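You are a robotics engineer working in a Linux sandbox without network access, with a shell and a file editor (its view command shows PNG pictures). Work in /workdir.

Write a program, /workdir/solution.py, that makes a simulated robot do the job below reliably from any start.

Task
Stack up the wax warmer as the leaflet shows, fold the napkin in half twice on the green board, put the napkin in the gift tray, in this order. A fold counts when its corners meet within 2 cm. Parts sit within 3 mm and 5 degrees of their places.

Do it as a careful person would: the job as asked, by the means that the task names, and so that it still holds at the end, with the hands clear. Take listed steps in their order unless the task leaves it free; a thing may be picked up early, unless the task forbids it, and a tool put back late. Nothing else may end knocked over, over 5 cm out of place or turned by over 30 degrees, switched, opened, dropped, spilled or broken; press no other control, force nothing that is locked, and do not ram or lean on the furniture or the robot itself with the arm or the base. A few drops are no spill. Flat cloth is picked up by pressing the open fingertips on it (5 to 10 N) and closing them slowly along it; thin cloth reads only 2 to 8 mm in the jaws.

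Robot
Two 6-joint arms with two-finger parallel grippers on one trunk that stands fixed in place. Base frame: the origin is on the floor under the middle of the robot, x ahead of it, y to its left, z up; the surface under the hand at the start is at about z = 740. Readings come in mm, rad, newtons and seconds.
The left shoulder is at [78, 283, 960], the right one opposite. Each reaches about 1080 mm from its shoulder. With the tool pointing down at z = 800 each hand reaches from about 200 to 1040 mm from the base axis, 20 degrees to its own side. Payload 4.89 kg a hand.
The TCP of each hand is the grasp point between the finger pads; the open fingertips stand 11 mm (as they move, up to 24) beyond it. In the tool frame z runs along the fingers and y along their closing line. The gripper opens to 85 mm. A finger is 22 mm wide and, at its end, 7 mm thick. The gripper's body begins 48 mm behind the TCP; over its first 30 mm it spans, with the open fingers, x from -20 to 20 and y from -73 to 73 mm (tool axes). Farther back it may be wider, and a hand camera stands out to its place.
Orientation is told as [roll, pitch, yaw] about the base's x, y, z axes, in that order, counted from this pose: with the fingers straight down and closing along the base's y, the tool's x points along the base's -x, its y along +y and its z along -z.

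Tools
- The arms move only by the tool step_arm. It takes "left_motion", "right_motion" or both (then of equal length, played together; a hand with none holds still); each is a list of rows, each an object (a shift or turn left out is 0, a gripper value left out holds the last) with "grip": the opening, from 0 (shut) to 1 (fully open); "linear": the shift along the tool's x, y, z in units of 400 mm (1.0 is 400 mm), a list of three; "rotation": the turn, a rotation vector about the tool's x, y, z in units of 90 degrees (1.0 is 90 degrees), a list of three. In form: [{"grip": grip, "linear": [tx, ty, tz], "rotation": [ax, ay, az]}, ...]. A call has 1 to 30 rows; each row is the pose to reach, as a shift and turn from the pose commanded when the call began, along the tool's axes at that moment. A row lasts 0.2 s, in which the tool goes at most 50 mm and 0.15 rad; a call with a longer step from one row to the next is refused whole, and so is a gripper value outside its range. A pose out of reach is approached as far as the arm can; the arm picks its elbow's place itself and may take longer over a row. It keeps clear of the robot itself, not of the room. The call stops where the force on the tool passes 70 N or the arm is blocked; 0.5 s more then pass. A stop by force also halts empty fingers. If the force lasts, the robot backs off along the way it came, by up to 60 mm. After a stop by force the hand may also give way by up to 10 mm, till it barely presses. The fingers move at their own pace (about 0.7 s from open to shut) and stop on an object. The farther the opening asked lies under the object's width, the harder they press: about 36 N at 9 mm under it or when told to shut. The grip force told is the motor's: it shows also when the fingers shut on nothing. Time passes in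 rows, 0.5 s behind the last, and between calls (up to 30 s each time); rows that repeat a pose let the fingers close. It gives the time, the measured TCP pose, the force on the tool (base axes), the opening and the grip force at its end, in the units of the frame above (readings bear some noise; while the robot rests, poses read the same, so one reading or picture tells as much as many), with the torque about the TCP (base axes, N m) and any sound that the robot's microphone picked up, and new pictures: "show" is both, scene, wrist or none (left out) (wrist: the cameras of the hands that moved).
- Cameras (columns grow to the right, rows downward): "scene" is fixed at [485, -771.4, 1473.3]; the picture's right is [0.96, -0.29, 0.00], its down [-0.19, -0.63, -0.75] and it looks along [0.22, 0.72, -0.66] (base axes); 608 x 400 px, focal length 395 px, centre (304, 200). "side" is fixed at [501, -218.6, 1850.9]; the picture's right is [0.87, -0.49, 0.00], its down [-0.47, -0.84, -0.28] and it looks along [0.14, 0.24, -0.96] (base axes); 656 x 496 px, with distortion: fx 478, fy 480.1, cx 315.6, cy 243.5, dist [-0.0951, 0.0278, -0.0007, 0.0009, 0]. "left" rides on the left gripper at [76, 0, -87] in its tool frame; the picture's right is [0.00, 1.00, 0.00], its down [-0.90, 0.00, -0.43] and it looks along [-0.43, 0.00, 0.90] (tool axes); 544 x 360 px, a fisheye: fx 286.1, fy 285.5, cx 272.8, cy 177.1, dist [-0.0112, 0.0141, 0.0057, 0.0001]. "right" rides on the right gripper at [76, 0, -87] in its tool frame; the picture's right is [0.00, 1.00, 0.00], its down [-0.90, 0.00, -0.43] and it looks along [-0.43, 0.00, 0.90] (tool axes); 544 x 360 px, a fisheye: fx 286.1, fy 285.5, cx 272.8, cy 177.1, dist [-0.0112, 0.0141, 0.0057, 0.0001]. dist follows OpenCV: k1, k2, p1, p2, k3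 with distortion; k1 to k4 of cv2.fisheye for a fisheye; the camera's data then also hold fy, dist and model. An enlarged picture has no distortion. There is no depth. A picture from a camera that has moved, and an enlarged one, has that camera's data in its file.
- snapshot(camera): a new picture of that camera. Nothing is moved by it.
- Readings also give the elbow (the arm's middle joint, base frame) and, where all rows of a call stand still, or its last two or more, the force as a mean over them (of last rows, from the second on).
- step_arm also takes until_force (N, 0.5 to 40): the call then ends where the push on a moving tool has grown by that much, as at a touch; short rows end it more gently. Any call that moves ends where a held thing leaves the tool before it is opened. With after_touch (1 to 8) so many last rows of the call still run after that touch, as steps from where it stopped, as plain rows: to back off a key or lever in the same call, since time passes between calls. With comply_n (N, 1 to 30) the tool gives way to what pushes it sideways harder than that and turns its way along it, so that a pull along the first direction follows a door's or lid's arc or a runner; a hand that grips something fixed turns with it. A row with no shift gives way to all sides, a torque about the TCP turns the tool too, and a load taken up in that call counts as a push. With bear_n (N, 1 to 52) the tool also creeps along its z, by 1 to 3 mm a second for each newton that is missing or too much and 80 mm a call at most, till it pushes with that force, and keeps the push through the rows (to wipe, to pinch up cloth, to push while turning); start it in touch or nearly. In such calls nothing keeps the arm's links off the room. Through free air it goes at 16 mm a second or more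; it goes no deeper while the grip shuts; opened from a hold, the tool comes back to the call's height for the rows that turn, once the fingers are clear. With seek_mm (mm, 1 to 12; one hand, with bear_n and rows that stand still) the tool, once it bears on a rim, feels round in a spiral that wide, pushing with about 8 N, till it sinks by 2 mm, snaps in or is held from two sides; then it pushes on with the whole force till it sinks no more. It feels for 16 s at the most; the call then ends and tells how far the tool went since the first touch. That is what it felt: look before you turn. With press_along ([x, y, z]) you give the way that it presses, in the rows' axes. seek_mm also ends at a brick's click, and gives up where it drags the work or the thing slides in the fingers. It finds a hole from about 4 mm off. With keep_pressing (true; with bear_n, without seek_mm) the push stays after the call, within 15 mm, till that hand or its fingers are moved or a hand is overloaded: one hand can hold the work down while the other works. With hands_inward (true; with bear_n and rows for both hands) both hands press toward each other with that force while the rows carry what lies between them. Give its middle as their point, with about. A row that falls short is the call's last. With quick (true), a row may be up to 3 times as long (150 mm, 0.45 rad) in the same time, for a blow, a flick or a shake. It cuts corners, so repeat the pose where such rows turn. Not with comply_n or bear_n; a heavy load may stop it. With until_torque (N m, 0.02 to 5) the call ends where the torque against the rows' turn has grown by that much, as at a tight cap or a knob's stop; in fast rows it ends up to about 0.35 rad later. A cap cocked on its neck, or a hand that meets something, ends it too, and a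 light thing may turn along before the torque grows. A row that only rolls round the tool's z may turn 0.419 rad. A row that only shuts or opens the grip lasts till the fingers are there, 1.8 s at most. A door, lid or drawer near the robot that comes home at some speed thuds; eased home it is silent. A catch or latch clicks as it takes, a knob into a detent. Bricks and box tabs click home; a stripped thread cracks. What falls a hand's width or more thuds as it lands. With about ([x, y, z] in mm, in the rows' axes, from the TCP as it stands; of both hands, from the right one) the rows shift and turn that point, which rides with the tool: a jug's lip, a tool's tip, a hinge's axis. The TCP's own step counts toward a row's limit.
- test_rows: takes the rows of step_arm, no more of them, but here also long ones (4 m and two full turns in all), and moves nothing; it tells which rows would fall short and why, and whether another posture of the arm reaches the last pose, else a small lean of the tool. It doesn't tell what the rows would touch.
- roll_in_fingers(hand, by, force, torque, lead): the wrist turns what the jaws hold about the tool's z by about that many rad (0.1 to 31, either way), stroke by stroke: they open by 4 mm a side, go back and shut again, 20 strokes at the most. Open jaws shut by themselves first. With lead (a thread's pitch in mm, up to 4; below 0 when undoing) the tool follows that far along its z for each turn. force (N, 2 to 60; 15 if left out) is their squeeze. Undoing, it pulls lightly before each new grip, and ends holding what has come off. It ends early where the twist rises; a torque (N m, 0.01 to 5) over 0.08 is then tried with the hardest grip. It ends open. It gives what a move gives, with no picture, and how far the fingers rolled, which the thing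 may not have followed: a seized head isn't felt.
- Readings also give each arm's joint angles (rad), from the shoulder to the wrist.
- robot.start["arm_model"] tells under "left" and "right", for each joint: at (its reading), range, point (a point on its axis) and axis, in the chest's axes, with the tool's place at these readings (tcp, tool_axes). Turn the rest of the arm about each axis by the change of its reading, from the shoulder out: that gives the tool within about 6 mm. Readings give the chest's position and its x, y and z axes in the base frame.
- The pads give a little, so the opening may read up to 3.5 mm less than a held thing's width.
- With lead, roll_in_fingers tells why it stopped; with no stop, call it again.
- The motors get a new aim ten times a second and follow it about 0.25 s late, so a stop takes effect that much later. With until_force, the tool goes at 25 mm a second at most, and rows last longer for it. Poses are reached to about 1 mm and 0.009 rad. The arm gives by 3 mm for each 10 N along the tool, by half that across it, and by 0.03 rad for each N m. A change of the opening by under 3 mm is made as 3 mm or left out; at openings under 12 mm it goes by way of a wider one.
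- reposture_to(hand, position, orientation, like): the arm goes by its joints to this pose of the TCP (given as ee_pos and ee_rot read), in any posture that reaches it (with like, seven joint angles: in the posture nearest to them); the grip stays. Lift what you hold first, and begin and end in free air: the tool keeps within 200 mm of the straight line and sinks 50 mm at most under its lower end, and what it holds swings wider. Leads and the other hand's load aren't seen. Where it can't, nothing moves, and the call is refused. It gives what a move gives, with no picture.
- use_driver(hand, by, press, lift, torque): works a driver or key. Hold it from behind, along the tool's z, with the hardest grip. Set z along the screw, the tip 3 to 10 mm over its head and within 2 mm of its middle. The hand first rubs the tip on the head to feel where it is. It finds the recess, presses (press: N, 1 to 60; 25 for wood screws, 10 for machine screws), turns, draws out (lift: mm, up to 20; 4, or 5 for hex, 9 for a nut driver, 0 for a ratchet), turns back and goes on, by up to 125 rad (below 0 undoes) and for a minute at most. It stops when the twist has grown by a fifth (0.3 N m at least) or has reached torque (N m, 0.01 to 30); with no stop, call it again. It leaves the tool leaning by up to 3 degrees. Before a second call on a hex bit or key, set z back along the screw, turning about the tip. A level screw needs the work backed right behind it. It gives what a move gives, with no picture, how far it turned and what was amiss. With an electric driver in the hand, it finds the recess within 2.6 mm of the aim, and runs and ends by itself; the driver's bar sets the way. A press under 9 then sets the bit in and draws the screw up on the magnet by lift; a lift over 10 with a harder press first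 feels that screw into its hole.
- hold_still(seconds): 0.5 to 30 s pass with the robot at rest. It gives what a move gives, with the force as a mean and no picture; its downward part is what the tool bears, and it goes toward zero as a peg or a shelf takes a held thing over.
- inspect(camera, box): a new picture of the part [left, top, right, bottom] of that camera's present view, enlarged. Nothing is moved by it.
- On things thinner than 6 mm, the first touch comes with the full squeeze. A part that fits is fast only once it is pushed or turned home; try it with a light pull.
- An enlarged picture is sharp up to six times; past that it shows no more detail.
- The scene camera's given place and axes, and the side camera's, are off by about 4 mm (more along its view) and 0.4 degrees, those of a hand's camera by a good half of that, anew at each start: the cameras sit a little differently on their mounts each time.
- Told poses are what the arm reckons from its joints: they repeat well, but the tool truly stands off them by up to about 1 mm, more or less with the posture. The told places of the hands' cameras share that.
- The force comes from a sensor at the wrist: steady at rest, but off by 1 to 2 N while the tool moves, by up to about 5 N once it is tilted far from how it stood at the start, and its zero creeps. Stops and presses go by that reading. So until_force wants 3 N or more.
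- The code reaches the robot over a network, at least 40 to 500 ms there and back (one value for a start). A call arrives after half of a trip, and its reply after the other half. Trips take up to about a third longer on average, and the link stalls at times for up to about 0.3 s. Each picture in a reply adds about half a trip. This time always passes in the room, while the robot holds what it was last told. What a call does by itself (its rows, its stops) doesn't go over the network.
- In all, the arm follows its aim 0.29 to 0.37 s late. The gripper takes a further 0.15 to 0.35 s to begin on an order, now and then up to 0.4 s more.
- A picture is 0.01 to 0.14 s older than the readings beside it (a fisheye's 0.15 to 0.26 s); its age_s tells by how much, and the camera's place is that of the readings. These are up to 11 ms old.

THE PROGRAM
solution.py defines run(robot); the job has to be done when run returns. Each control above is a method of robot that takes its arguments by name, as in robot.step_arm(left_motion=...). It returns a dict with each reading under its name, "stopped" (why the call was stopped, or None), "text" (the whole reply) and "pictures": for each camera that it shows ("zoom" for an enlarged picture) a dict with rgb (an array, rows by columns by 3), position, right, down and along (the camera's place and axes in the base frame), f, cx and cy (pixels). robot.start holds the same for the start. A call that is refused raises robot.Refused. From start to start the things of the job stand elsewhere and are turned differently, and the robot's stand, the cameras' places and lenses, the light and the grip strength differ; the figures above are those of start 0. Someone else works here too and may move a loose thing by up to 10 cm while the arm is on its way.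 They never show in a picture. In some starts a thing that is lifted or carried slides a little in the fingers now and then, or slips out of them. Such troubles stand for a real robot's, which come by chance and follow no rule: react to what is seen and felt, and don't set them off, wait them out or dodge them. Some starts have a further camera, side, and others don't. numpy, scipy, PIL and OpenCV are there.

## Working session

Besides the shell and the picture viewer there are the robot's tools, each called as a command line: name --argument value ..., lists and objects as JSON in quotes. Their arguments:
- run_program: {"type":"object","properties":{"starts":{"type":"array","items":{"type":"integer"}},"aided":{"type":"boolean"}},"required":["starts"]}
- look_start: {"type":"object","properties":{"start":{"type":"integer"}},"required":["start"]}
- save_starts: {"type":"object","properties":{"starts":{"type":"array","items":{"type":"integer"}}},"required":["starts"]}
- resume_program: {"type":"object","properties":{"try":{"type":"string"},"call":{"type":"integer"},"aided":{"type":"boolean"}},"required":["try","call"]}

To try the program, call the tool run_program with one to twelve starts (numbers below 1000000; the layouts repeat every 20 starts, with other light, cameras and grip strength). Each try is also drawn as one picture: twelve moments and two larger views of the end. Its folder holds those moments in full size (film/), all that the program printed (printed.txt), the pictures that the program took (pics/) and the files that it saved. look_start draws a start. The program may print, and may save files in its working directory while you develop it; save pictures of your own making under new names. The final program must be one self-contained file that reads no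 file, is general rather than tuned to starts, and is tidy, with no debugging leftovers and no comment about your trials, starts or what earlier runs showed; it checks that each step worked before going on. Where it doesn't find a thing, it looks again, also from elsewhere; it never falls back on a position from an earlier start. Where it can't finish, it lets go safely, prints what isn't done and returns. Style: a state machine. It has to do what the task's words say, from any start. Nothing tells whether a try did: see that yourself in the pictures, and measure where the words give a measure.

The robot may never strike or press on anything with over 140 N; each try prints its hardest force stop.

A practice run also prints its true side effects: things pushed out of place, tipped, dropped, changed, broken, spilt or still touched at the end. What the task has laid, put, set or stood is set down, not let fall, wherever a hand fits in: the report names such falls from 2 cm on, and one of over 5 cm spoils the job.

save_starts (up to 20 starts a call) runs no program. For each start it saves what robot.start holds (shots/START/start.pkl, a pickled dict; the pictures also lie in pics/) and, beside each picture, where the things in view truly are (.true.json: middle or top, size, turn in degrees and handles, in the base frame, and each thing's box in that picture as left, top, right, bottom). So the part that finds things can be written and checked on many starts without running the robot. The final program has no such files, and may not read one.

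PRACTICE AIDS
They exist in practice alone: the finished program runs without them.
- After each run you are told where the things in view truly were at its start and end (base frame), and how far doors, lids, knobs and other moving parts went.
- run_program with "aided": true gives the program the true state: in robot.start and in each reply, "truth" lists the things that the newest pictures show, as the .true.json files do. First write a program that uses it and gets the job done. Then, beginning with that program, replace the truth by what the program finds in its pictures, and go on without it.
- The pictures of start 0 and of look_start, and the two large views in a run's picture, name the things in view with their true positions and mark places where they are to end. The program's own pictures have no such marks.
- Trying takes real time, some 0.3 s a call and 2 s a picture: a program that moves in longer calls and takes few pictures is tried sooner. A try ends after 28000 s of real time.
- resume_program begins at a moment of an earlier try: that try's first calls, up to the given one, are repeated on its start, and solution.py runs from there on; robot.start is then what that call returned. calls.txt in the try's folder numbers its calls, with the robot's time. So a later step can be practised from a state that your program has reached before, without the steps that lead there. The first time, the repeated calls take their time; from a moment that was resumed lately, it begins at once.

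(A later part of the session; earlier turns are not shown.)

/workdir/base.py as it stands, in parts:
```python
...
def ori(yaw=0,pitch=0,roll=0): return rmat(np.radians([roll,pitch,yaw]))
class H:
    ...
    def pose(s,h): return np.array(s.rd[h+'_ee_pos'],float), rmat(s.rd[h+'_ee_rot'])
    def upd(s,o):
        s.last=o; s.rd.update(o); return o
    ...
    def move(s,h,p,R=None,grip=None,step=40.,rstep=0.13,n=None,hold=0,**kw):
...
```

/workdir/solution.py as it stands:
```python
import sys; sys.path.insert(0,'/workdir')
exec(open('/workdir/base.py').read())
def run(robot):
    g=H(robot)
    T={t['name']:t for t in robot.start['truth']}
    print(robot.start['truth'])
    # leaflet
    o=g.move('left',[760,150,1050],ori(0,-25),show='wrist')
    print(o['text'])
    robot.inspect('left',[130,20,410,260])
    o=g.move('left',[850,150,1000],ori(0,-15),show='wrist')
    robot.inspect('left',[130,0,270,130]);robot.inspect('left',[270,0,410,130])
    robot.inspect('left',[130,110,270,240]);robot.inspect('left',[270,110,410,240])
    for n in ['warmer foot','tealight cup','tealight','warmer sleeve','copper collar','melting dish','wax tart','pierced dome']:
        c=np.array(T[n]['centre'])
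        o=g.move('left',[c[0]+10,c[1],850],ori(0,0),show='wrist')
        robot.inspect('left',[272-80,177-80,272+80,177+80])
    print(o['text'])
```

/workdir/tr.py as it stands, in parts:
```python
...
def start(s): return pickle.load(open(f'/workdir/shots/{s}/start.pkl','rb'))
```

run_program --starts '[0]' --aided true

```text
start 0: the program crashed; ended at 2 s after 1 calls; force stops 0; side effects: none; picture: runs/002_start0/film.png
truly, at the start (base frame, mm): warmer foot middle [702.0, 433.0, 750.0], turned 111.0 degrees; tealight cup middle [564.0, 177.0, 749.0], turned 138.0 degrees; tealight middle [778.0, 253.0, 756.0], turned -109.0 degrees; warmer sleeve middle [638.0, 257.0, 775.0], turned 92.0 degrees; copper collar middle [695.0, 149.0, 749.0], turned 168.0 degrees; melting dish middle [902.0, 403.0, 750.0], turned 56.0 degrees; wax tart middle [555.0, 357.0, 748.0], turned -51.0 degrees; pierced dome middle [906.0, 193.0, 760.0], turned -110.0 degrees; napkin middle [685.0, -92.0, 744.0], its own corners [[536.0, 50.0, 745.0], [542.0, -231.0, 745.0], [826.0, -229.0, 745.0], [819.0, 52.0, 745.0]], 100% lying open; green board top [710.0, -70.0, 744.0], turned -90.0 degrees; gift tray top [711.0, -386.0, 745.0], turned -88.0 degrees; wax tablet middle [705.0, 670.0, 789.0], turned -82.0 degrees; folded class t-shirt middle [752.0, 677.0, 771.0], turned -89.0 degrees; folded class t-shirt middle [744.0, 669.0, 750.0], turned -91.0 degrees
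truly, at the end (base frame, mm): warmer foot middle [702.0, 433.0, 750.0], turned 111.0 degrees; tealight cup middle [564.0, 177.0, 749.0], turned 138.0 degrees; tealight middle [778.0, 253.0, 756.0], turned -109.0 degrees; warmer sleeve middle [638.0, 257.0, 775.0], turned 92.0 degrees; copper collar middle [695.0, 149.0, 749.0], turned 168.0 degrees; melting dish middle [902.0, 403.0, 750.0], turned 56.0 degrees; wax tart middle [555.0, 357.0, 748.0], turned -51.0 degrees; pierced dome middle [906.0, 193.0, 760.0], turned -110.0 degrees; napkin middle [685.0, -92.0, 744.0], its own corners [[536.0, 50.0, 745.0], [542.0, -231.0, 745.0], [826.0, -229.0, 745.0], [819.0, 52.0, 745.0]], 100% lying open; green board top [710.0, -70.0, 744.0], turned -90.0 degrees; gift tray top [711.0, -386.0, 745.0], turned -88.0 degrees; warmer leaflet middle [1078.0, 149.0, 873.0], turned -89.0 degrees
, 'tilt': 0, 'foot_top_z': [740.0, 760.0]}, {'name': 'wax tart', 'centre': [555.0, 357.0, 748.0], 'size': [34.0, 34.0, 16.0], 'yaw': -51.0, 'tilt': 0, 'foot_top_z': [740.0, 756.0]}, {'name': 'pierced dome', 'centre': [906.0, 193.0, 760.0], 'size': [64.0, 64.0, 41.0], 'yaw': -110.0, 'tilt': 0, 'foot_top_z': [740.0, 781.0]}, {'name': 'napkin', 'centre': [685.0, -92.0, 744.0], 'corners': [[826.0, -229.0, 745.0], [819.0, 52.0, 745.0], [536.0, 50.0, 745.0], [542.0, -231.0, 745.0]], 'top_z': 746.0, 'own_corners': [[536.0, 50.0, 745.0], [542.0, -231.0, 745.0], [826.0, -229.0, 745.0], [819.0, 52.0, 745.0]], 'lies_open': 1.0}, {'name': 'green board', 'top': [710.0, -70.0, 744.0], 'size': [356.0, 356.0], 'yaw': -90.0}, {'name': 'gift tray', 'top': [711.0, -386.0, 745.0], 'size': [190.0, 210.0], 'yaw': -88.0}, {'name': 'wax tablet', 'centre': [705.0, 670.0, 789.0], 'size': [42.0, 70.0, 16.0], 'yaw':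 -82.0, 'tilt': 0, 'foot_top_z': [781.0, 797.0]}, {'name': 'folded class t-shirt', 'centre': [752.0, 677.0, 771.0], 'size': [215.0, 244.0, 21.0], 'yaw': -89.0, 'tilt': 0, 'foot_top_z': [759.0, 783.0]}, {'name': 'folded class t-shirt', 'centre': [744.0, 669.0, 750.0], 'size': [215.0, 244.0, 21.0], 'yaw': -91.0, 'tilt': 0, 'foot_top_z': [738.0, 762.0]}]
clock: 2.0
left_ee_pos: [759.5, 149.8, 1050.2]
left_ee_rot: [-0.002, -0.433, 0.007]
left_wrist_force: [0.5, 2.4, -0.1]
left_wrist_torque: [-0.37, 0.12, -0.11]
left_finger_gap: 85.1
left_gripper_force: 0.2
left_joint angles: [0.218, 0.431, 0.0, 1.445, 2.299, 1.662, 0.204]
left_elbow: [232.1, 375.0, 1345.9]
right_ee_pos: [553.9, -82.2, 1085.7]
right_ee_rot: [0.002, 0.0, -0.003]
right_wrist_force: [-0.4, 0.2, -0.8]
right_wrist_torque: [-0.05, -0.05, 0.01]
right_finger_gap: 85.1
right_gripper_force: 0.1
right_joint angles: [0.374, 0.222, 0.0, 1.47, 1.691, 1.569, 0.375]
right_elbow: [145.1, -379.1, 1375.1]
left joints allow a turn about the tool's z of: [3.142, -2.793]
chest position: [0.1, 0.0, 959.9]
chest axes: [[1.0, -0.0001, 0.0], [0.0001, 1.0, 0.0], [0.0, 0.0, 1.0]]
Traceback (most recent call last):
  File "solution.py", line 10, in run
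    robot.inspect('left',[130,20,410,260])
    ~~~~~~~~~~~~~^^^^^^^^^^^^^^^^^^^^^^^^^
TypeError: Robot.__getattr__.<locals>.call() takes 0 positional arguments but 2 were given
```

```bash
cd /workdir; sed -i -E "s/inspect\('left',/inspect(camera='left',box=/g; s/    print\(robot.start\['truth'\]\)//" solution.py; ls -R runs | head -40
```

```text
runs:
002_start0

runs/002_start0:
calls.txt
film
film.png
pics
printed.txt
solution.py

runs/002_start0/film:
00_0s.png
01_0s.png
02_0s.png
03_0s.png
04_0s.png
05_0s.png
06_2s.png
07_2s.png
08_2s.png
09_2s.png
10_2s.png
11_2s.png

runs/002_start0/pics:
000_left.json
000_left.png
000_right.json
000_right.png
000_scene.json
000_scene.png
000_side.json
000_side.png
001_left.json
001_left.png
```

run_program --starts '[0]' --aided true

```text
start 0: the program ran to its end; ended at 29 s after 23 calls; force stops 0; side effects: none; picture: runs/003_start0/film.png
truly, at the start (base frame, mm): warmer foot middle [702.0, 433.0, 750.0], turned 111.0 degrees; tealight cup middle [564.0, 177.0, 749.0], turned 138.0 degrees; tealight middle [778.0, 253.0, 756.0], turned -109.0 degrees; warmer sleeve middle [638.0, 257.0, 775.0], turned 92.0 degrees; copper collar middle [695.0, 149.0, 749.0], turned 168.0 degrees; melting dish middle [902.0, 403.0, 750.0], turned 56.0 degrees; wax tart middle [555.0, 357.0, 748.0], turned -51.0 degrees; pierced dome middle [906.0, 193.0, 760.0], turned -110.0 degrees; napkin middle [685.0, -92.0, 744.0], its own corners [[536.0, 50.0, 745.0], [542.0, -231.0, 745.0], [826.0, -229.0, 745.0], [819.0, 52.0, 745.0]], 100% lying open; green board top [710.0, -70.0, 744.0], turned -90.0 degrees; gift tray top [711.0, -386.0, 745.0], turned -88.0 degrees; wax tablet middle [705.0, 670.0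, 789.0], turned -82.0 degrees; folded class t-shirt middle [752.0, 677.0, 771.0], turned -89.0 degrees; folded class t-shirt middle [744.0, 669.0, 750.0], turned -91.0 degrees
truly, at the end (base frame, mm): warmer foot middle [702.0, 433.0, 750.0], turned 111.0 degrees; tealight cup middle [564.0, 177.0, 749.0], turned 138.0 degrees; tealight middle [778.0, 253.0, 756.0], turned -109.0 degrees; warmer sleeve middle [638.0, 257.0, 775.0], turned 92.0 degrees; copper collar middle [695.0, 149.0, 749.0], turned 168.0 degrees; melting dish middle [902.0, 403.0, 750.0], turned 56.0 degrees; wax tart middle [555.0, 357.0, 748.0], turned -51.0 degrees; pierced dome middle [906.0, 193.0, 760.0], turned -110.0 degrees; napkin middle [685.0, -92.0, 744.0], its own corners [[536.0, 50.0, 745.0], [542.0, -231.0, 745.0], [826.0, -229.0, 745.0], [819.0, 52.0, 745.0]], 100% lying open; green board top [710.0, -70.0, 744.0], turned -90.0 degrees; gift tray top [711.0, -386.0, 745.0], turned -88.0 degrees; warmer leaflet middle [1078.0, 149.0, 873.0], turned -89.0 degrees
clock: 2.2
left_ee_pos: [759.7, 150.0, 1050.7]
left_ee_rot: [-0.003, -0.436, 0.0]
left_wrist_force: [0.2, 2.5, -0.2]
left_wrist_torque: [-0.38, 0.08, -0.12]
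left_finger_gap: 85.1
left_gripper_force: 0.2
left_joint angles: [0.218, 0.428, 0.0, 1.449, 2.306, 1.66, 0.197]
left_elbow: [231.1, 375.0, 1346.9]
right_ee_pos: [553.9, -82.1, 1085.8]
right_ee_rot: [0.002, 0.0, -0.003]
right_wrist_force: [-0.2, 0.6, -0.3]
right_wrist_torque: [-0.07, -0.03, 0.01]
right_finger_gap: 85.1
right_gripper_force: 0.1
right_joint angles: [0.374, 0.222, 0.0, 1.47, 1.691, 1.569, 0.377]
right_elbow: [145.1, -379.1, 1375.1]
left joints allow a turn about the tool's z of: [3.142, -2.793]
chest position: [0.1, 0.1, 959.9]
chest axes: [[1.0, -0.0001, 0.0], [0.0001, 1.0, -0.0001], [0.0, 0.0001, 1.0]]
clock: 28.2
left_ee_pos: [916.4, 193.4, 847.4]
left_ee_rot: [0.004, 0.002, 0.0]
left_wrist_force: [0.1, -0.2, -0.4]
left_wrist_torque: [0.01, 0.02, 0.0]
left_finger_gap: 85.1
left_gripper_force: 0.0
left_joint angles: [0.108, 1.145, 0.0, 0.545, 1.686, 1.574, 0.108]
left_elbow: [444.0, 371.0, 1136.0]
right_ee_pos: [554.1, -82.1, 1085.6]
right_ee_rot: [0.002, 0.0, -0.003]
right_wrist_force: [0.5, 0.1, -0.9]
right_wrist_torque: [0.0, 0.07, 0.01]
right_finger_gap: 85.1
right_gripper_force: 0.0
right_joint angles: [0.374, 0.222, 0.0, 1.47, 1.693, 1.569, 0.377]
right_elbow: [144.9, -379.1, 1374.8]
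left joints allow a turn about the tool's z of: [3.142, -2.793]
chest position: [0.2, 0.0, 959.9]
chest axes: [[1.0, -0.0001, -0.0001], [0.0001, 1.0, 0.0], [0.0001, 0.0, 1.0]]
```

```bash
cd /workdir; ls runs/003_start0/pics | tr '\n' ' '; cat runs/003_start0/calls.txt | cut -c1-200| head -10; cat runs/003_start0/pics/002_zoom.json; cat > mont.py <<'E'
import sys,cv2,numpy as np,os
def mont(files,out,cols=3,w=540,labels=None):
    ims=[]
    for i,f in enumerate(files):
        im=cv2.imread(f) if isinstance(f,str) else f
        k=w/im.shape[1]; im=cv2.resize(im,None,fx=k,fy=k,interpolation=cv2.INTER_AREA if k<1 else cv2.INTER_CUBIC)
        lab=labels[i] if labels else (os.path.basename(f)[:-4] if isinstance(f,str) else str(i))
        cv2.putText(im,lab,(3,16),0,0.55,(0,255,255),1); ims.append(im[:,:w])
    rows=[]
    for i in range(0,len(ims),cols):
        r=ims[i:i+cols]; h=max(x.shape[0] for x in r)
        c=np.zeros((h,w*cols,3),np.uint8)
        for j,x in enumerate(r): c[:x.shape[0],j*w:j*w+x.shape[1]]=x
        rows.append(c)
    cv2.imwrite(out,np.vstack(rows))
if __name__=='__main__':
    mont(sys.argv[4:],sys.argv[1],int(sys.argv[2]),int(sys.argv[3]))
E
cd runs/003_start0/pics; python3 -c "
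import cv2,glob
for f in sorted(glob.glob('*.png')): print(f,cv2.imread(f).shape,end='; ')"
```

```text
000_left.json 000_left.png 000_right.json 000_right.png 000_scene.json 000_scene.png 000_side.json 000_side.png 001_left.json 001_left.png 002_zoom.json 002_zoom.png 003_left.json 003_left.png 004_zoom.json 004_zoom.png 005_zoom.json 005_zoom.png 006_zoom.json 006_zoom.png 008_zoom.json 008_zoom.png 009_left.json 009_left.png 010_zoom.json 010_zoom.png 011_left.json 011_left.png 013_zoom.json 013_zoom.png 014_left.json 014_left.png 015_zoom.json 015_zoom.png 016_left.json 016_left.png 017_zoom.json 017_zoom.png 018_left.json 018_left.png 020_zoom.json 020_zoom.png 021_left.json 021_left.png 022_zoom.json 022_zoom.png 023_left.json 023_left.png 025_zoom.json 025_zoom.png 026_left.json 026_left.png 027_zoom.json 027_zoom.png 1 2.2 s step_arm
2 2.6 s inspect
3 4.1 s step_arm
4 4.4 s inspect
5 4.8 s inspect
6 5.1 s inspect
7 5.4 s inspect
8 8.1 s step_arm
9 8.5 s inspect
10 11.0 s step_arm
{"position": [654.7, 149.0, 1096.5], "right": [0.0017, 1.0, -0.0023], "down": [0.6351, 0.0007, 0.7724], "along": [0.7724, -0.0027, -0.6351], "f": 450.7, "cx": 278.4, "cy": 351.3, "age_s": 0.227}000_left.png (360, 544, 3); 000_right.png (360, 544, 3); 000_scene.png (400, 608, 3); 000_side.png (496, 656, 3); 001_left.png (360, 544, 3); 002_zoom.png (544, 544, 3); 003_left.png (360, 544, 3); 004_zoom.png (544, 544, 3); 005_zoom.png (544, 544, 3); 006_zoom.png (544, 544, 3); 008_zoom.png (544, 544, 3); 009_left.png (360, 544, 3); 010_zoom.png (544, 544, 3); 011_left.png (360, 544, 3); 013_zoom.png (544, 544, 3); 014_left.png (360, 544, 3); 015_zoom.png (544, 544, 3); 016_left.png (360, 544, 3); 017_zoom.png (544, 544, 3); 018_left.png (360, 544, 3); 020_zoom.png (544, 544, 3); 021_left.png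 (360, 544, 3); 022_zoom.png (544, 544, 3); 023_left.png (360, 544, 3); 025_zoom.png (544, 544, 3); 026_left.png (360, 544, 3); 027_zoom.png (544, 544, 3); 
```

```bash
cd /workdir/runs/003_start0/pics; python3 ../../../mont.py /workdir/view/a.png 3 540 002_zoom.png 003_left.png 004_zoom.png 005_zoom.png 006_zoom.png 008_zoom.png;  python3 ../../../mont.py /workdir/view/b.png 4 400 010_zoom.png 013_zoom.png 015_zoom.png 017_zoom.png 020_zoom.png 022_zoom.png 025_zoom.png 027_zoom.png 009_left.png 016_left.png 021_left.png 026_left.png
```

```text
(no output)
```

View /workdir/view/a.png

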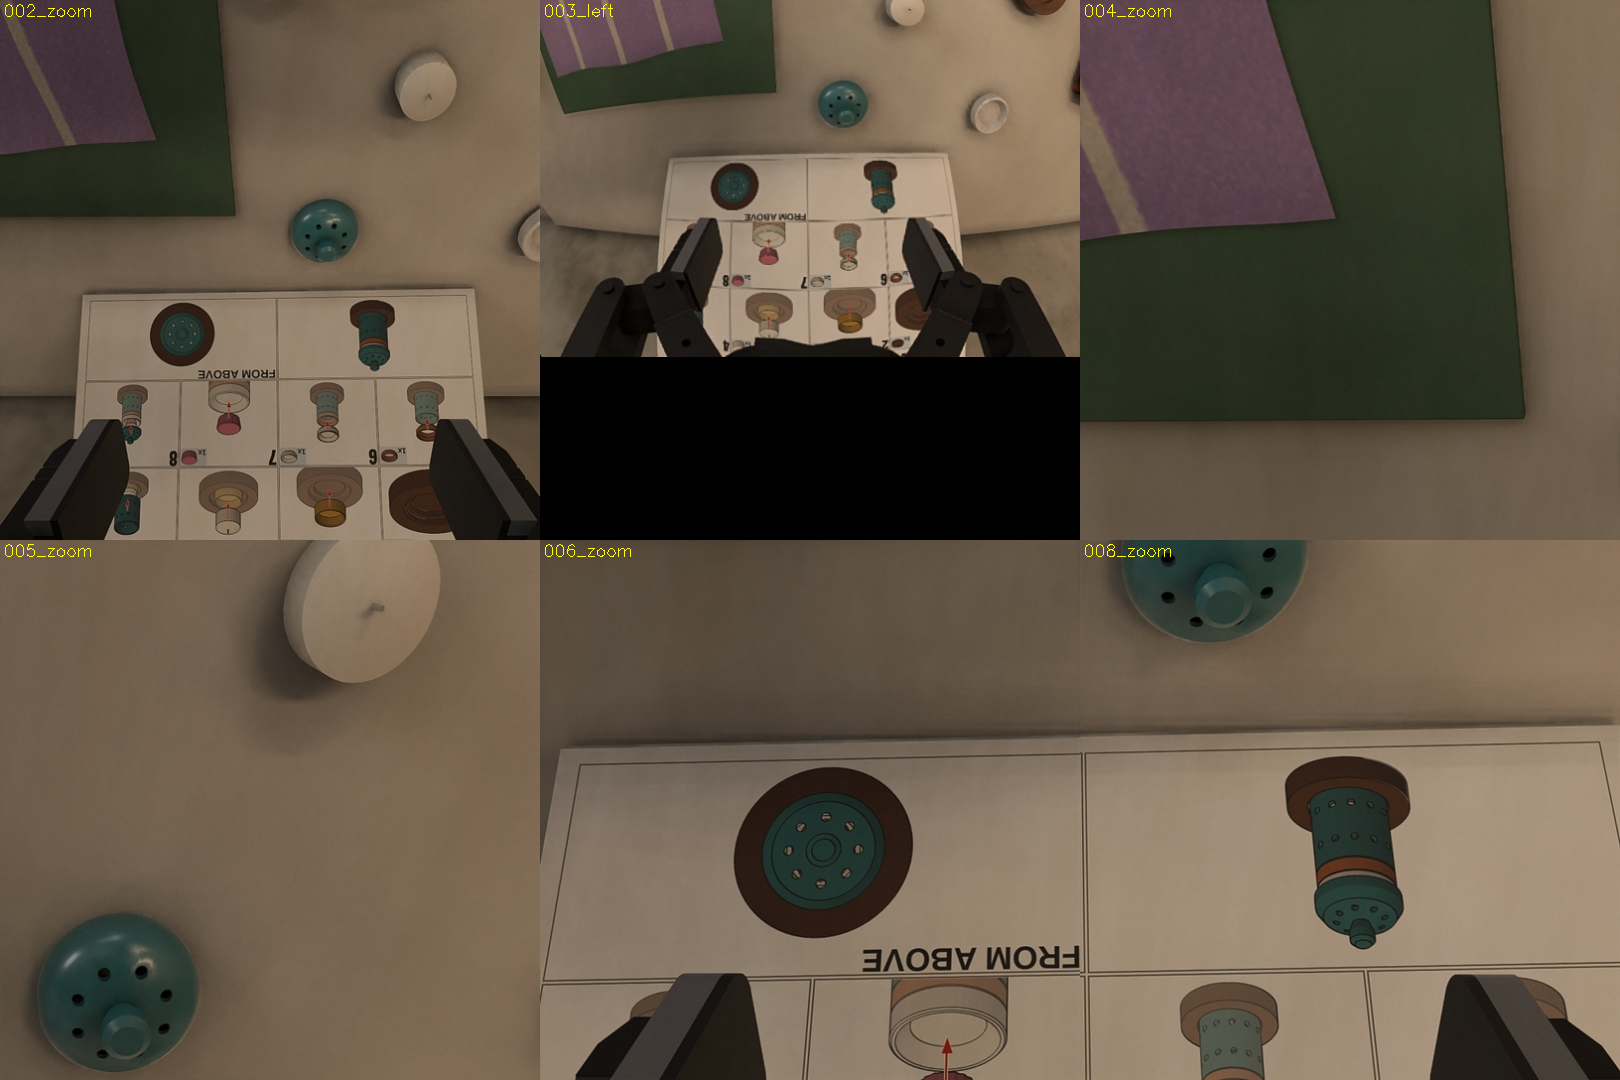

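View /workdir/view/b.png

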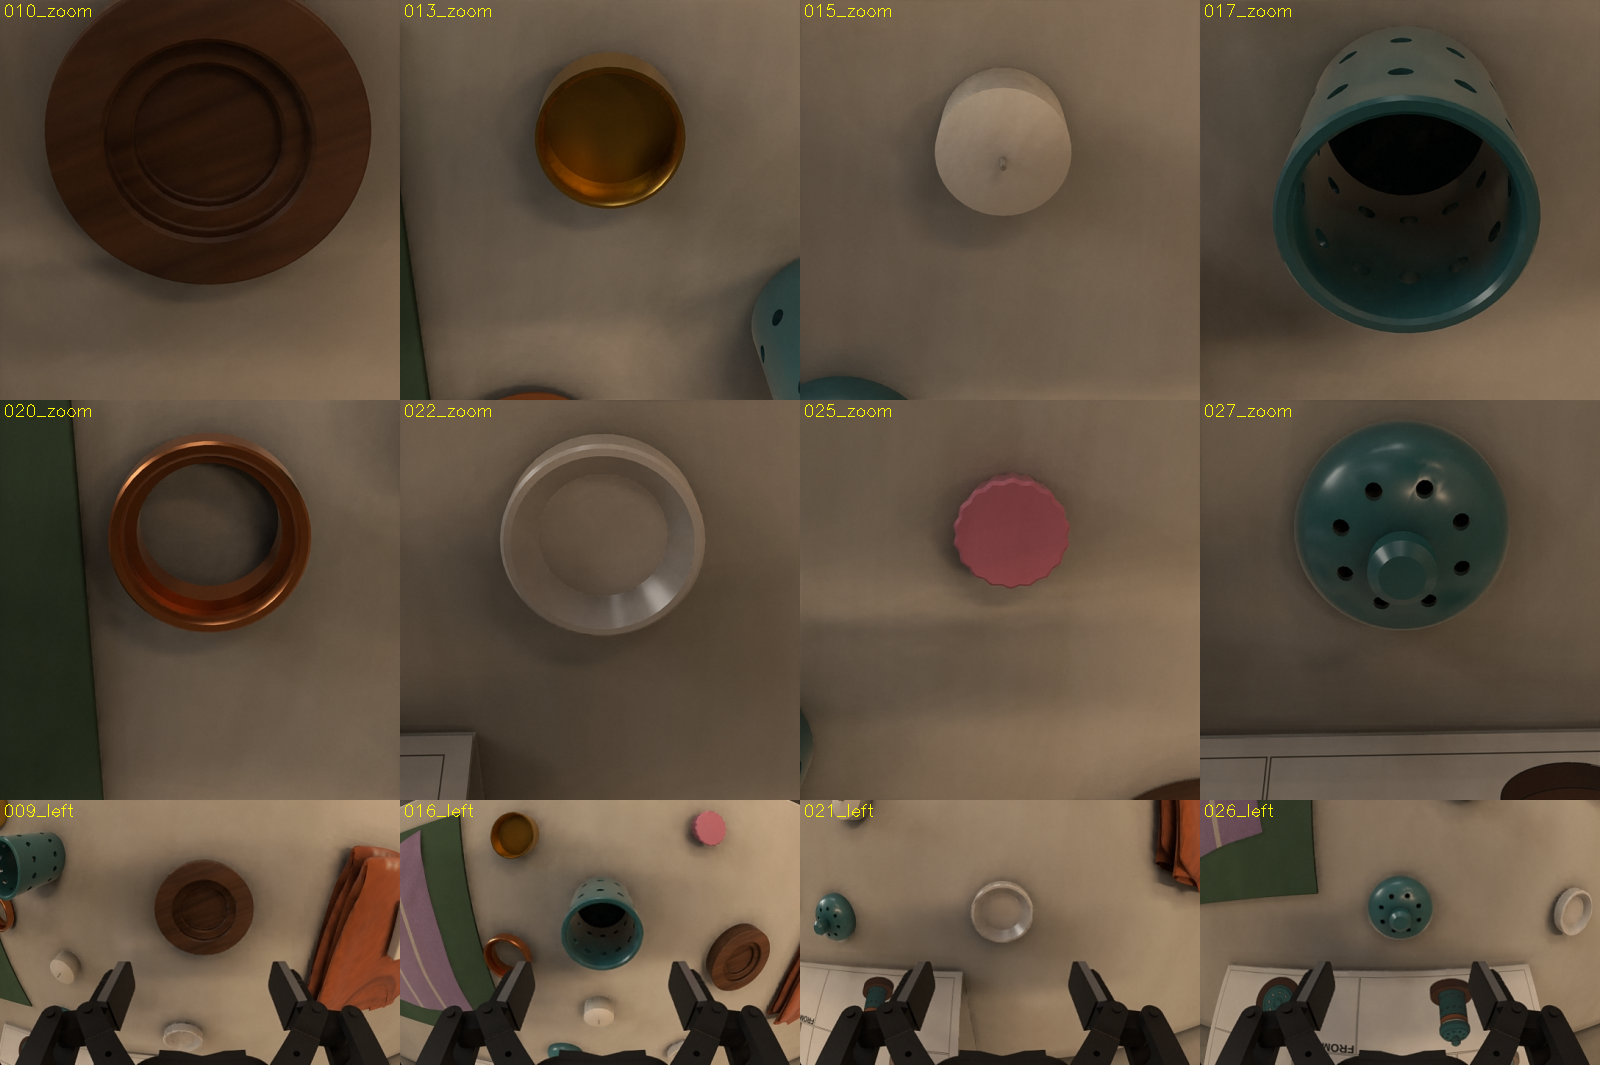

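```bash
cd /workdir; cat > solution.py <<'E'
exec(open('/workdir/base.py').read())
def run(robot):
    g=H(robot)
    T={t['name']:t for t in robot.start['truth']}
    o=g.move('left',[820,150,1050],ori(0,-50),show='wrist')
    robot.inspect(camera='left',box=[172,40,372,240])
    o=g.move('left',[900,150,1060],ori(0,-50),show='wrist')
    robot.inspect(camera='left',box=[150,60,280,190]);robot.inspect(camera='left',box=[260,60,390,190])
    g.move('left',[650,300,1000],ori(0,0))
    # right hand camera looks toward +y horizontally
    o=g.move('right',[650,50,1000],ori(90,-64.5),show='wrist')
    print(o['text'])
    for n,z in [('tealight cup',757),('tealight',760),('warmer sleeve',795),('copper collar',759),('melting dish',760),('wax tart',756),('pierced dome',778)]:
        c=np.array(T[n]['centre'])
        g.move('left',[c[0],c[1]+0,900],ori(0,0),grip=1)
        g.move('left',[c[0],c[1]+0,z+8],ori(0,0),grip=1)
        o=g.move('left',[c[0],c[1]+0,z+8],ori(0,0),grip=0,hold=3,show='wrist')
        print(n,o['left_ee_pos'],o['left_finger_gap'],o['left_gripper_force'],o['left_wrist_force'])
        g.move('left',[c[0],c[1]+0,900],ori(0,0))
        o=g.move('left',[650,200,1000],ori(90,0))
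        print(n,o['left_ee_pos'],o['left_finger_gap'],o['left_gripper_force'],o['left_wrist_force'])
        robot.snapshot(camera='right')
        robot.inspect(camera='right',box=[272-60,177-60,272+60,177+60])
        g.move('left',[c[0],c[1]+0,900],ori(0,0))
        g.move('left',[c[0],c[1]+0,z+30],ori(0,0))
        o=g.move('left',[c[0],c[1]+0,z],ori(0,0),step=5,until_force=4)
        print(n,'down',o['left_ee_pos'],o['left_wrist_force'])
        g.move('left',o['left_ee_pos'],ori(0,0),grip=1,hold=2)
        g.move('left',[c[0],c[1]+0,900],ori(0,0))
E
python3 - <<'E'
exec(open('/workdir/base.py').read())
R=ori(90,-64.5); print(R, R@np.array([76,0,-87]), R@np.array([-.43,0,.9]))
E
```

```text
[[-5.55111512e-17 -1.00000000e+00  1.66533454e-16]
 [-4.30511097e-01  1.66533454e-16  9.02585284e-01]
 [-9.02585284e-01  5.55111512e-17 -4.30511097e-01]] [-1.87072580e-14 -1.11243763e+02 -3.11420162e+01] [1.73749903e-16 9.97446528e-01 6.51685143e-04]
```

run_program --starts '[0]' --aided true

```text
start 0: the program ran to its end; ended at 164 s after 91 calls; force stops 0; side effects: none; picture: runs/004_start0/film.png
truly, at the start (base frame, mm): warmer foot middle [702.0, 433.0, 750.0], turned 111.0 degrees; tealight cup middle [564.0, 177.0, 749.0], turned 138.0 degrees; tealight middle [778.0, 253.0, 756.0], turned -109.0 degrees; warmer sleeve middle [638.0, 257.0, 775.0], turned 92.0 degrees; copper collar middle [695.0, 149.0, 749.0], turned 168.0 degrees; melting dish middle [902.0, 403.0, 750.0], turned 56.0 degrees; wax tart middle [555.0, 357.0, 748.0], turned -51.0 degrees; pierced dome middle [906.0, 193.0, 760.0], turned -110.0 degrees; napkin middle [685.0, -92.0, 744.0], its own corners [[536.0, 50.0, 745.0], [542.0, -231.0, 745.0], [826.0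, -229.0, 745.0], [819.0, 52.0, 745.0]], 100% lying open; green board top [710.0, -70.0, 744.0], turned -90.0 degrees; gift tray top [711.0, -386.0, 745.0], turned -88.0 degrees; wax tablet middle [705.0, 670.0, 789.0], turned -82.0 degrees; folded class t-shirt middle [752.0, 677.0, 771.0], turned -89.0 degrees; folded class t-shirt middle [744.0, 669.0, 750.0], turned -91.0 degrees
truly, at the end (base frame, mm): warmer foot middle [702.0, 433.0, 750.0], turned 111.0 degrees; tealight cup middle [563.0, 177.0, 749.0], turned 138.0 degrees; tealight middle [778.0, 253.0, 756.0], turned -108.0 degrees; warmer sleeve middle [638.0, 257.0, 775.0], turned 92.0 degrees; copper collar middle [695.0, 149.0, 749.0], turned 168.0 degrees; melting dish middle [994.0, 420.0, 750.0], turned 58.0 degrees; wax tart middle [555.0, 357.0, 748.0], turned -52.0 degrees; pierced dome middle [907.0, 193.0, 760.0], turned -109.0 degrees; napkin middle [685.0, -92.0, 744.0], its own corners [[536.0, 50.0, 745.0], [542.0, -231.0, 745.0], [826.0, -229.0, 745.0], [819.0, 52.0, 745.0]], 100% lying open; green board top [710.0, -70.0, 744.0], turned -90.0 degrees; gift tray top [711.0, -386.0, 745.0], turned -88.0 degrees; warmer leaflet middle [1078.0, 149.0, 873.0], turned -89.0 degrees
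1.0, 0.0001, 0.0], [-0.0001, 1.0, 0.0], [0.0, 0.0, 1.0]]
tealight cup [564.6, 177.2, 765.5] 41.9 35.7 [-0.3, -0.2, -0.1]
tealight cup [649.8, 200.6, 1000.2] 41.9 35.1 [0.1, -0.4, -1.1]
stopped stopped in row 6 (left hand): the force on the tool changed by as much as was asked; the commanded pose now lies on the row's line, as far along as the tool got
tealight cup down [564.0, 177.1, 765.5] [0.2, -0.3, 1.5]
tealight [778.0, 253.4, 767.4] 38.1 35.8 [0.1, -0.6, 0.1]
tealight [649.5, 198.9, 999.5] 38.1 35.6 [0.2, -0.5, -0.6]
stopped stopped in row 7 (left hand): the force on the tool changed by as much as was asked; the commanded pose now lies on the row's line, as far along as the tool got
tealight down [778.4, 253.5, 767.6] [-0.1, -0.1, 0.9]
warmer sleeve [638.2, 256.6, 803.1] 57.9 35.9 [-0.1, -0.2, -0.1]
warmer sleeve [649.5, 200.5, 999.8] 57.9 36.0 [0.0, 0.0, -1.5]
stopped stopped in row 7 (left hand): the force on the tool changed by as much as was asked; the commanded pose now lies on the row's line, as far along as the tool got
warmer sleeve down [638.2, 257.1, 803.2] [0.2, -0.4, -0.1]
copper collar [695.2, 149.1, 766.7] 57.0 36.0 [0.4, 0.0, 0.1]
copper collar [650.5, 200.0, 1000.6] 57.0 35.4 [0.3, 0.4, -1.6]
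stopped stopped in row 7 (left hand): the force on the tool changed by as much as was asked; the commanded pose now lies on the row's line, as far along as the tool got
copper collar down [695.6, 149.2, 766.6] [-0.3, 0.1, 0.4]
melting dish [902.7, 403.1, 767.6] 0.0 28.3 [0.3, 0.2, -0.1]
melting dish [650.3, 199.4, 998.6] 0.0 29.3 [0.1, -0.1, -0.5]
stopped stopped in row 7 (left hand): the force on the tool changed by as much as was asked; the commanded pose now lies on the row's line, as far along as the tool got
melting dish down [901.8, 403.2, 764.5] [0.3, -0.4, -0.1]
wax tart [554.9, 356.9, 764.9] 33.3 36.0 [-0.1, 0.1, 0.0]
wax tart [649.9, 199.9, 999.3] 33.3 35.5 [0.0, -0.2, -0.5]
stopped stopped in row 7 (left hand): the force on the tool changed by as much as was asked; the commanded pose now lies on the row's line, as far along as the tool got
wax tart down [555.4, 357.2, 765.1] [0.3, -0.2, 0.3]
pierced dome [905.7, 193.2, 786.8] 17.6 35.6 [0.5, -0.8, 2.8]
pierced dome [649.9, 199.4, 1000.3] 17.6 35.9 [0.3, 0.2, -0.7]
stopped stopped in row 6 (left hand): the force on the tool changed by as much as was asked; the commanded pose now lies on the row's line, as far along as the tool got
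pierced dome down [906.3, 193.2, 786.8] [0.1, 0.0, -0.6]
```

```bash
cd /workdir/runs/004_start0/pics; ls *.png | tr '\n' ' '; Z=($(ls *zoom.png)); python3 - <<E
import sys; sys.path.insert(0,'/workdir')
from mont import mont
import cv2,glob
Z=sorted(glob.glob('*zoom.png'))
mont([cv2.rotate(cv2.imread(z),cv2.ROTATE_180) for z in Z[:3]],'/workdir/view/a.png',3,600)
mont([cv2.rotate(cv2.imread(z),cv2.ROTATE_180) for z in Z[3:]],'/workdir/view/b.png',4,480)
E
```

```text
000_left.png 000_right.png 000_scene.png 000_side.png 001_left.png 002_zoom.png 003_left.png 004_zoom.png 005_zoom.png 008_right.png 012_left.png 016_right.png 017_zoom.png 028_left.png 032_right.png 033_zoom.png 043_left.png 047_right.png 049_zoom.png 059_left.png 064_right.png 065_zoom.png 075_left.png 079_right.png 080_zoom.png 091_left.png 095_right.png 096_zoom.png 106_left.png 109_right.png 110_zoom.png 
```

View /workdir/view/a.png

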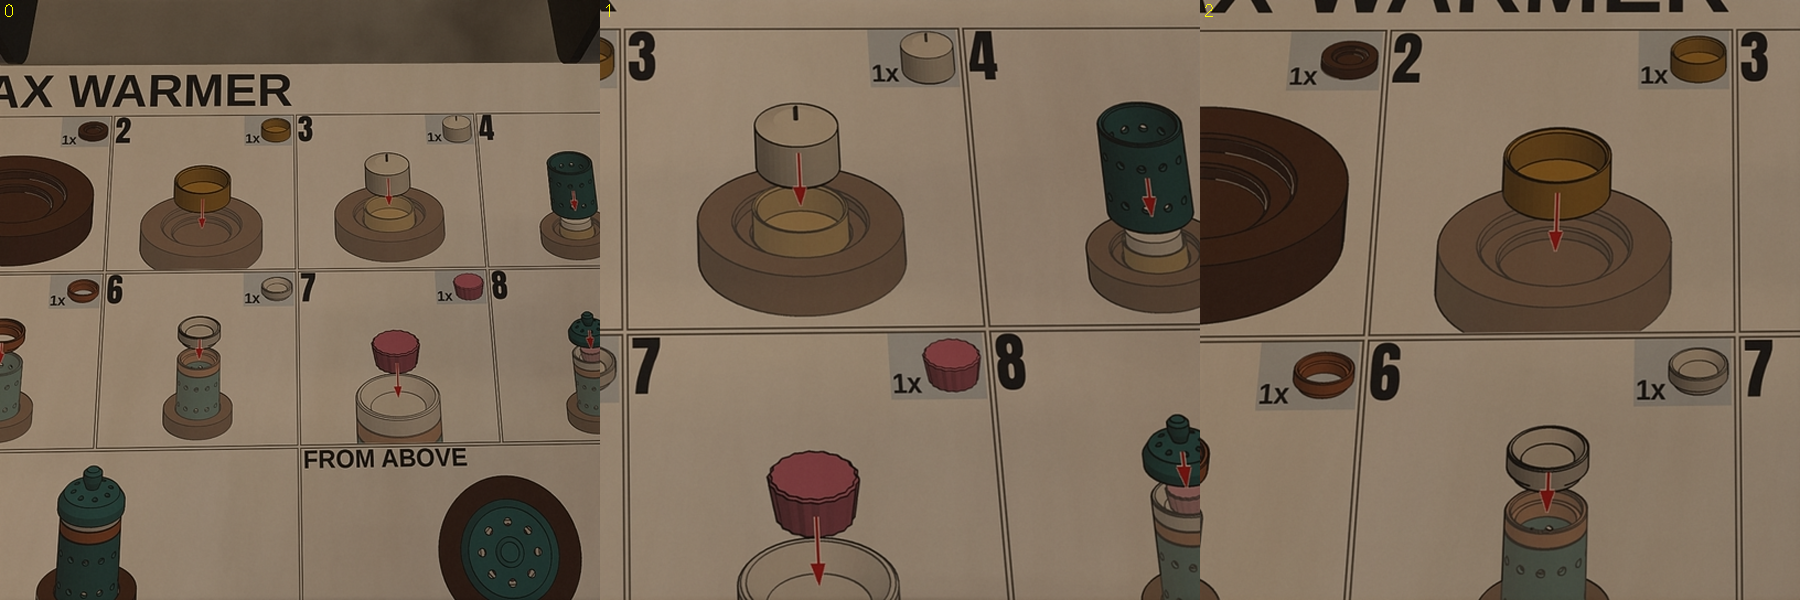

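View /workdir/view/b.png

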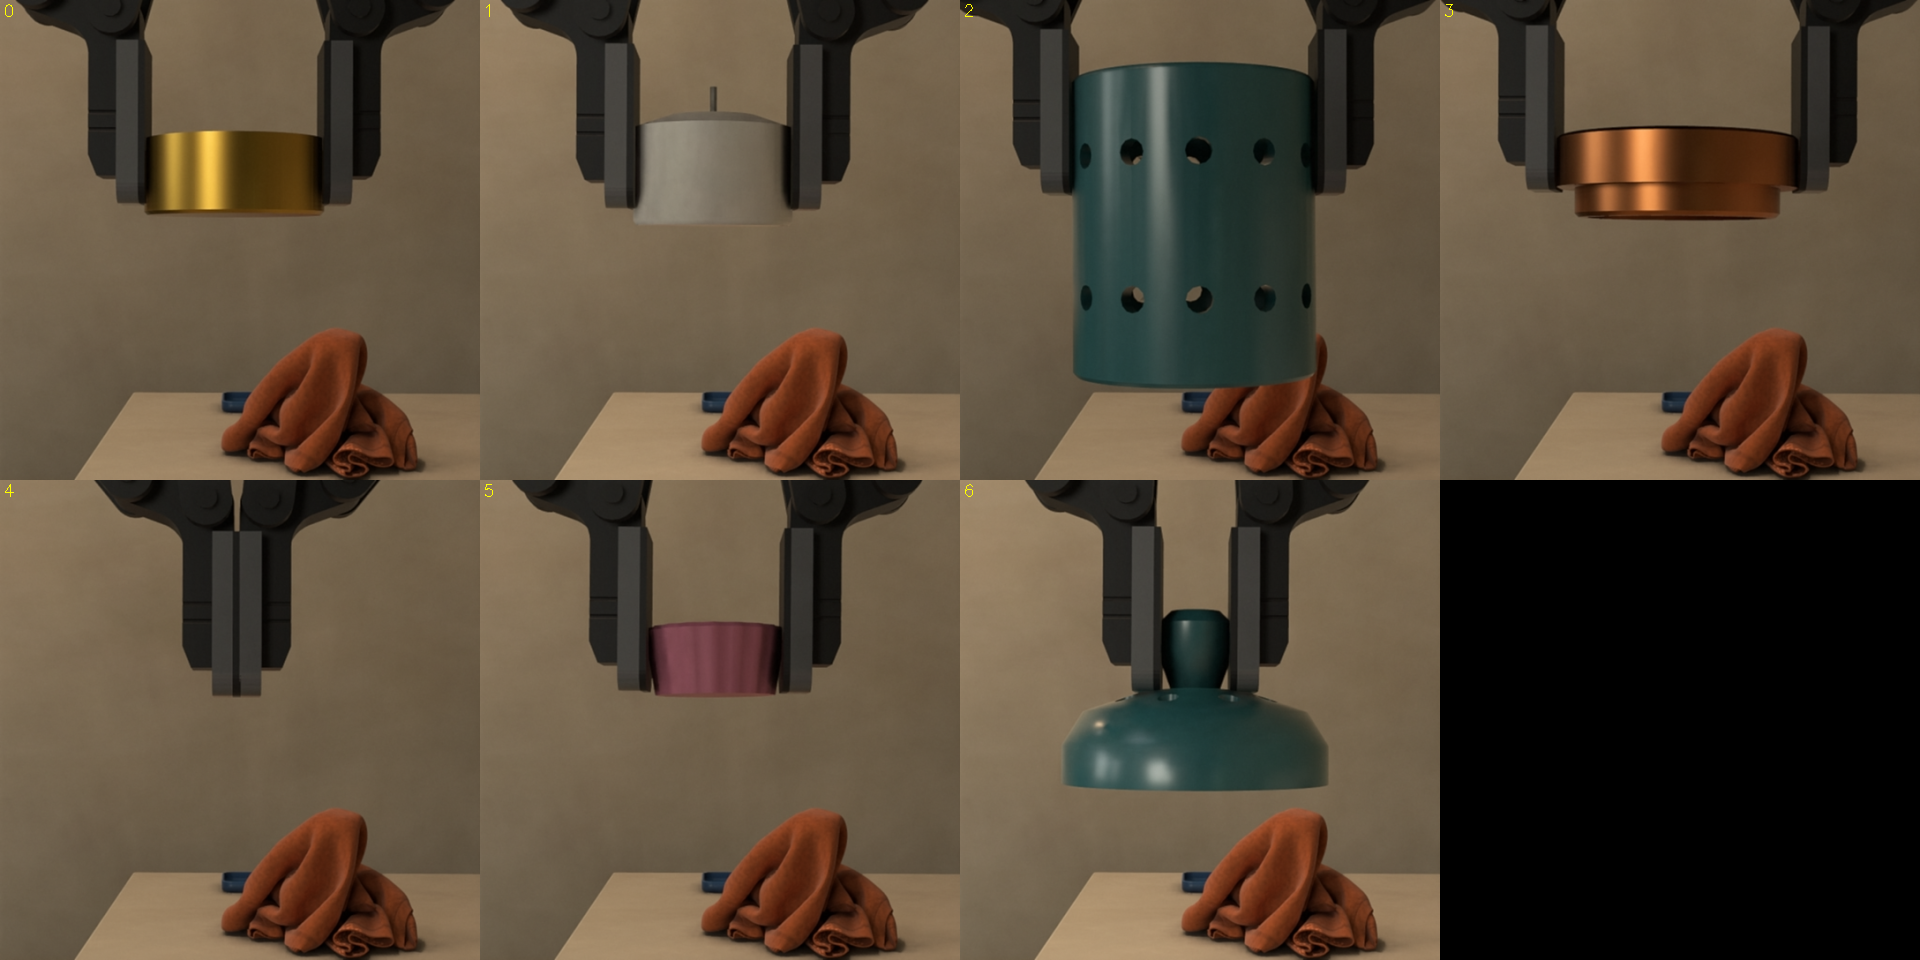

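```bash
cd /workdir; cat >> base.py <<'E'
    def path(s,ways,**kw):
        """ways: {hand:[(p,R,grip),...]} one row per entry"""
        args={}
        for h,W in ways.items():
            p0,Rc=s.pose(h); rows=[]
            for p,R,gr in W:
                r={'linear':list(Rc.T@(np.array(p,float)-p0)/400),'rotation':list(Rot.from_matrix(Rc.T@R).as_rotvec()/(math.pi/2))}
                if gr is not None: r['grip']=float(gr)
                rows.append(r)
            args[h+'_motion']=rows
        o=s.upd(s.r.step_arm(**args,**kw))
        if o['stopped']: log('stopped',o['stopped'])
        return o
    def both(s,goals,step=40.,rstep=0.13,hold=0,**kw):
        """goals: {hand:(p,R,grip)}"""
        n=1
        for h,(p,R,gr) in goals.items():
            p0,Rc=s.pose(h)
            n=max(n,int(math.ceil(max(np.linalg.norm(np.array(p)-p0)/step,np.linalg.norm(Rot.from_matrix(Rc.T@R).as_rotvec())/rstep))))
        ways={}
        for h,(p,R,gr) in goals.items():
            p0,Rc=s.pose(h); rv=Rot.from_matrix(Rc.T@R).as_rotvec()
            W=[(p0+(np.array(p)-p0)*i/n,Rc@Rot.from_rotvec(rv*i/n).as_matrix(),gr) for i in range(1,n+1)]
            ways[h]=W+[W[-1]]*hold
        if n+hold>30:
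            s.path({h:W[:25] for h,W in ways.items()}); return s.both(goals,step,rstep,hold,**kw)
        return s.path(ways,**kw)
    def grip(s,hands,vals,**kw):
        o=s.upd(s.r.step_arm(**{h+'_motion':[{'grip':float(v)} for v in vals] for h in hands},**kw))
        if o['stopped']: log('stopped',o['stopped'])
        return o
    def st(s,tag,hands=('left','right')):
        log(tag,s.rd['clock'],*[(h[0],s.rd[h+'_ee_pos'],s.rd[h+'_wrist_force'],s.rd[h+'_finger_gap'],s.rd[h+'_gripper_force']) for h in hands])
    def scene(s,c,half=170,cam='scene'):
        P=s.r.start['pictures'][cam] if cam in s.r.start.get('pictures',{}) else s.r.snapshot(camera=cam)['pictures'][cam]
        d=np.array(c,float)-P['position']; z=d@P['along']; u=P['cx']+P['f']*(d@P['right'])/z; v=P['cy']+P['f']*(d@P['down'])/z; r=P['f']*half/z
        h,w=P['rgb'].shape[:2]
        o=s.r.inspect(camera=cam,box=[int(max(0,u-r)),int(max(0,v-r)),int(min(w,u+r)),int(min(h,v+r))])
        for t in o.get('truth',[]):
            if t['name']=='napkin': log('   napkin',t['own_corners'],t['top_z'],t['lies_open'],{k:v for k,v in t.items() if k not in('name','centre','corners','own_corners','top_z','lies_open')})
        return o
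_lf=open('log.txt','w')
def log(*a):
    print(*a,file=_lf,flush=True)
def unit(v): v=np.array(v,float); return v/np.linalg.norm(v)
E
cat > solution.py <<'E'
exec(open('/workdir/base.py').read())
def run(robot):
    g=H(robot)
    T={t['name']:t for t in robot.start['truth']}
    C=np.array(T['napkin']['own_corners']); cen=C.mean(0)
    far=sorted(C[np.argsort(C[:,0])[2:]],key=lambda c:-c[1]); near=sorted(C[np.argsort(C[:,0])[:2]],key=lambda c:-c[1])
    ex=unit(far[0]+far[1]-near[0]-near[1]); ey=np.cross([0,0,1],ex); yaw=math.degrees(math.atan2(ex[1],ex[0]))
    R=ori(yaw); up=np.array([0,0,1.])
    op=40/85
    G={'left':far[0]-ex*12-ey*30,'right':far[1]-ex*12+ey*30}
    D={'left':near[0]+ex*12-ey*30,'right':near[1]+ex*12+ey*30}
    g.both({h:(G[h]+up*120,R,op) for h in G})
    g.both({h:(G[h]+up*28,R,op) for h in G},show='wrist'); g.st('above')
    g.grip(G,[op]*8,bear_n=7); g.st('bear')
    g.grip(G,list(np.linspace(op,0,12))+[0,0],bear_n=7,show='wrist'); g.st('shut')
    g.scene(cen+[0,0,30],200)
    P0={h:g.pose(h)[0] for h in G}
    def arc(a,b,n):
        W={}
        for h in G:
            W[h]=[]
            for t in np.linspace(a,b,n+1)[1:]:
                q=G[h]+(D[h]-G[h])*(1-math.cos(t*math.pi))/2; q[2]=772+110*math.sin(t*math.pi)
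                W[h].append((q,R,None))
        return W
    for a,b in [(0,.15),(.15,.5),(.5,.8),(.8,1)]:
        g.path(arc(a,b,int((b-a)*30)),show='wrist'); g.st('arc'); g.scene(cen+[0,0,30],200)
    g.grip(G,[.3,.4,.4,.4],show='wrist')
    g.both({h:(D[h]+up*150,R,op) for h in G},step=20,show='wrist'); g.scene(cen+[0,0,30],200)
E
```

```text
(no output)
```

run_program --starts '[0]' --aided true

```text
start 0: the program ran to its end; ended at 33 s after 16 calls; force stops 0; side effects: none; picture: runs/005_start0/film.png
truly, at the start (base frame, mm): warmer foot middle [702.0, 433.0, 750.0], turned 111.0 degrees; tealight cup middle [564.0, 177.0, 749.0], turned 138.0 degrees; tealight middle [778.0, 253.0, 756.0], turned -109.0 degrees; warmer sleeve middle [638.0, 257.0, 775.0], turned 92.0 degrees; copper collar middle [695.0, 149.0, 749.0], turned 168.0 degrees; melting dish middle [902.0, 403.0, 750.0], turned 56.0 degrees; wax tart middle [555.0, 357.0, 748.0], turned -51.0 degrees; pierced dome middle [906.0, 193.0, 760.0], turned -110.0 degrees; napkin middle [685.0, -92.0, 744.0], its own corners [[536.0, 50.0, 745.0], [542.0, -231.0, 745.0], [826.0, -229.0, 745.0], [819.0, 52.0, 745.0]], 100% lying open; green board top [710.0, -70.0, 744.0], turned -90.0 degrees; gift tray top [711.0, -386.0, 745.0], turned -88.0 degrees; wax tablet middle [705.0, 670.0, 789.0], turned -82.0 degrees; folded class t-shirt middle [752.0, 677.0, 771.0], turned -89.0 degrees; folded class t-shirt middle [744.0, 669.0, 750.0], turned -91.0 degrees
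truly, at the end (base frame, mm): warmer foot middle [702.0, 433.0, 750.0], turned 111.0 degrees; tealight cup middle [564.0, 177.0, 749.0], turned 138.0 degrees; tealight middle [778.0, 253.0, 756.0], turned -109.0 degrees; warmer sleeve middle [638.0, 257.0, 775.0], turned 92.0 degrees; copper collar middle [695.0, 149.0, 749.0], turned 168.0 degrees; melting dish middle [902.0, 403.0, 750.0], turned 56.0 degrees; wax tart middle [555.0, 357.0, 748.0], turned -51.0 degrees; pierced dome middle [906.0, 193.0, 760.0], turned -110.0 degrees; napkin middle [584.0, -79.0, 748.0], its own corners [[541.0, 52.0, 745.0], [547.0, -226.0, 745.0], [572.0, -176.0, 746.0], [575.0, 40.0, 747.0]], 40% lying open; green board top [710.0, -70.0, 744.0], turned -90.0 degrees; gift tray top [711.0, -386.0, 745.0], turned -88.0 degrees; gift tray middle [711.0, -386.0, 751.0], turned -88.0 degrees
```

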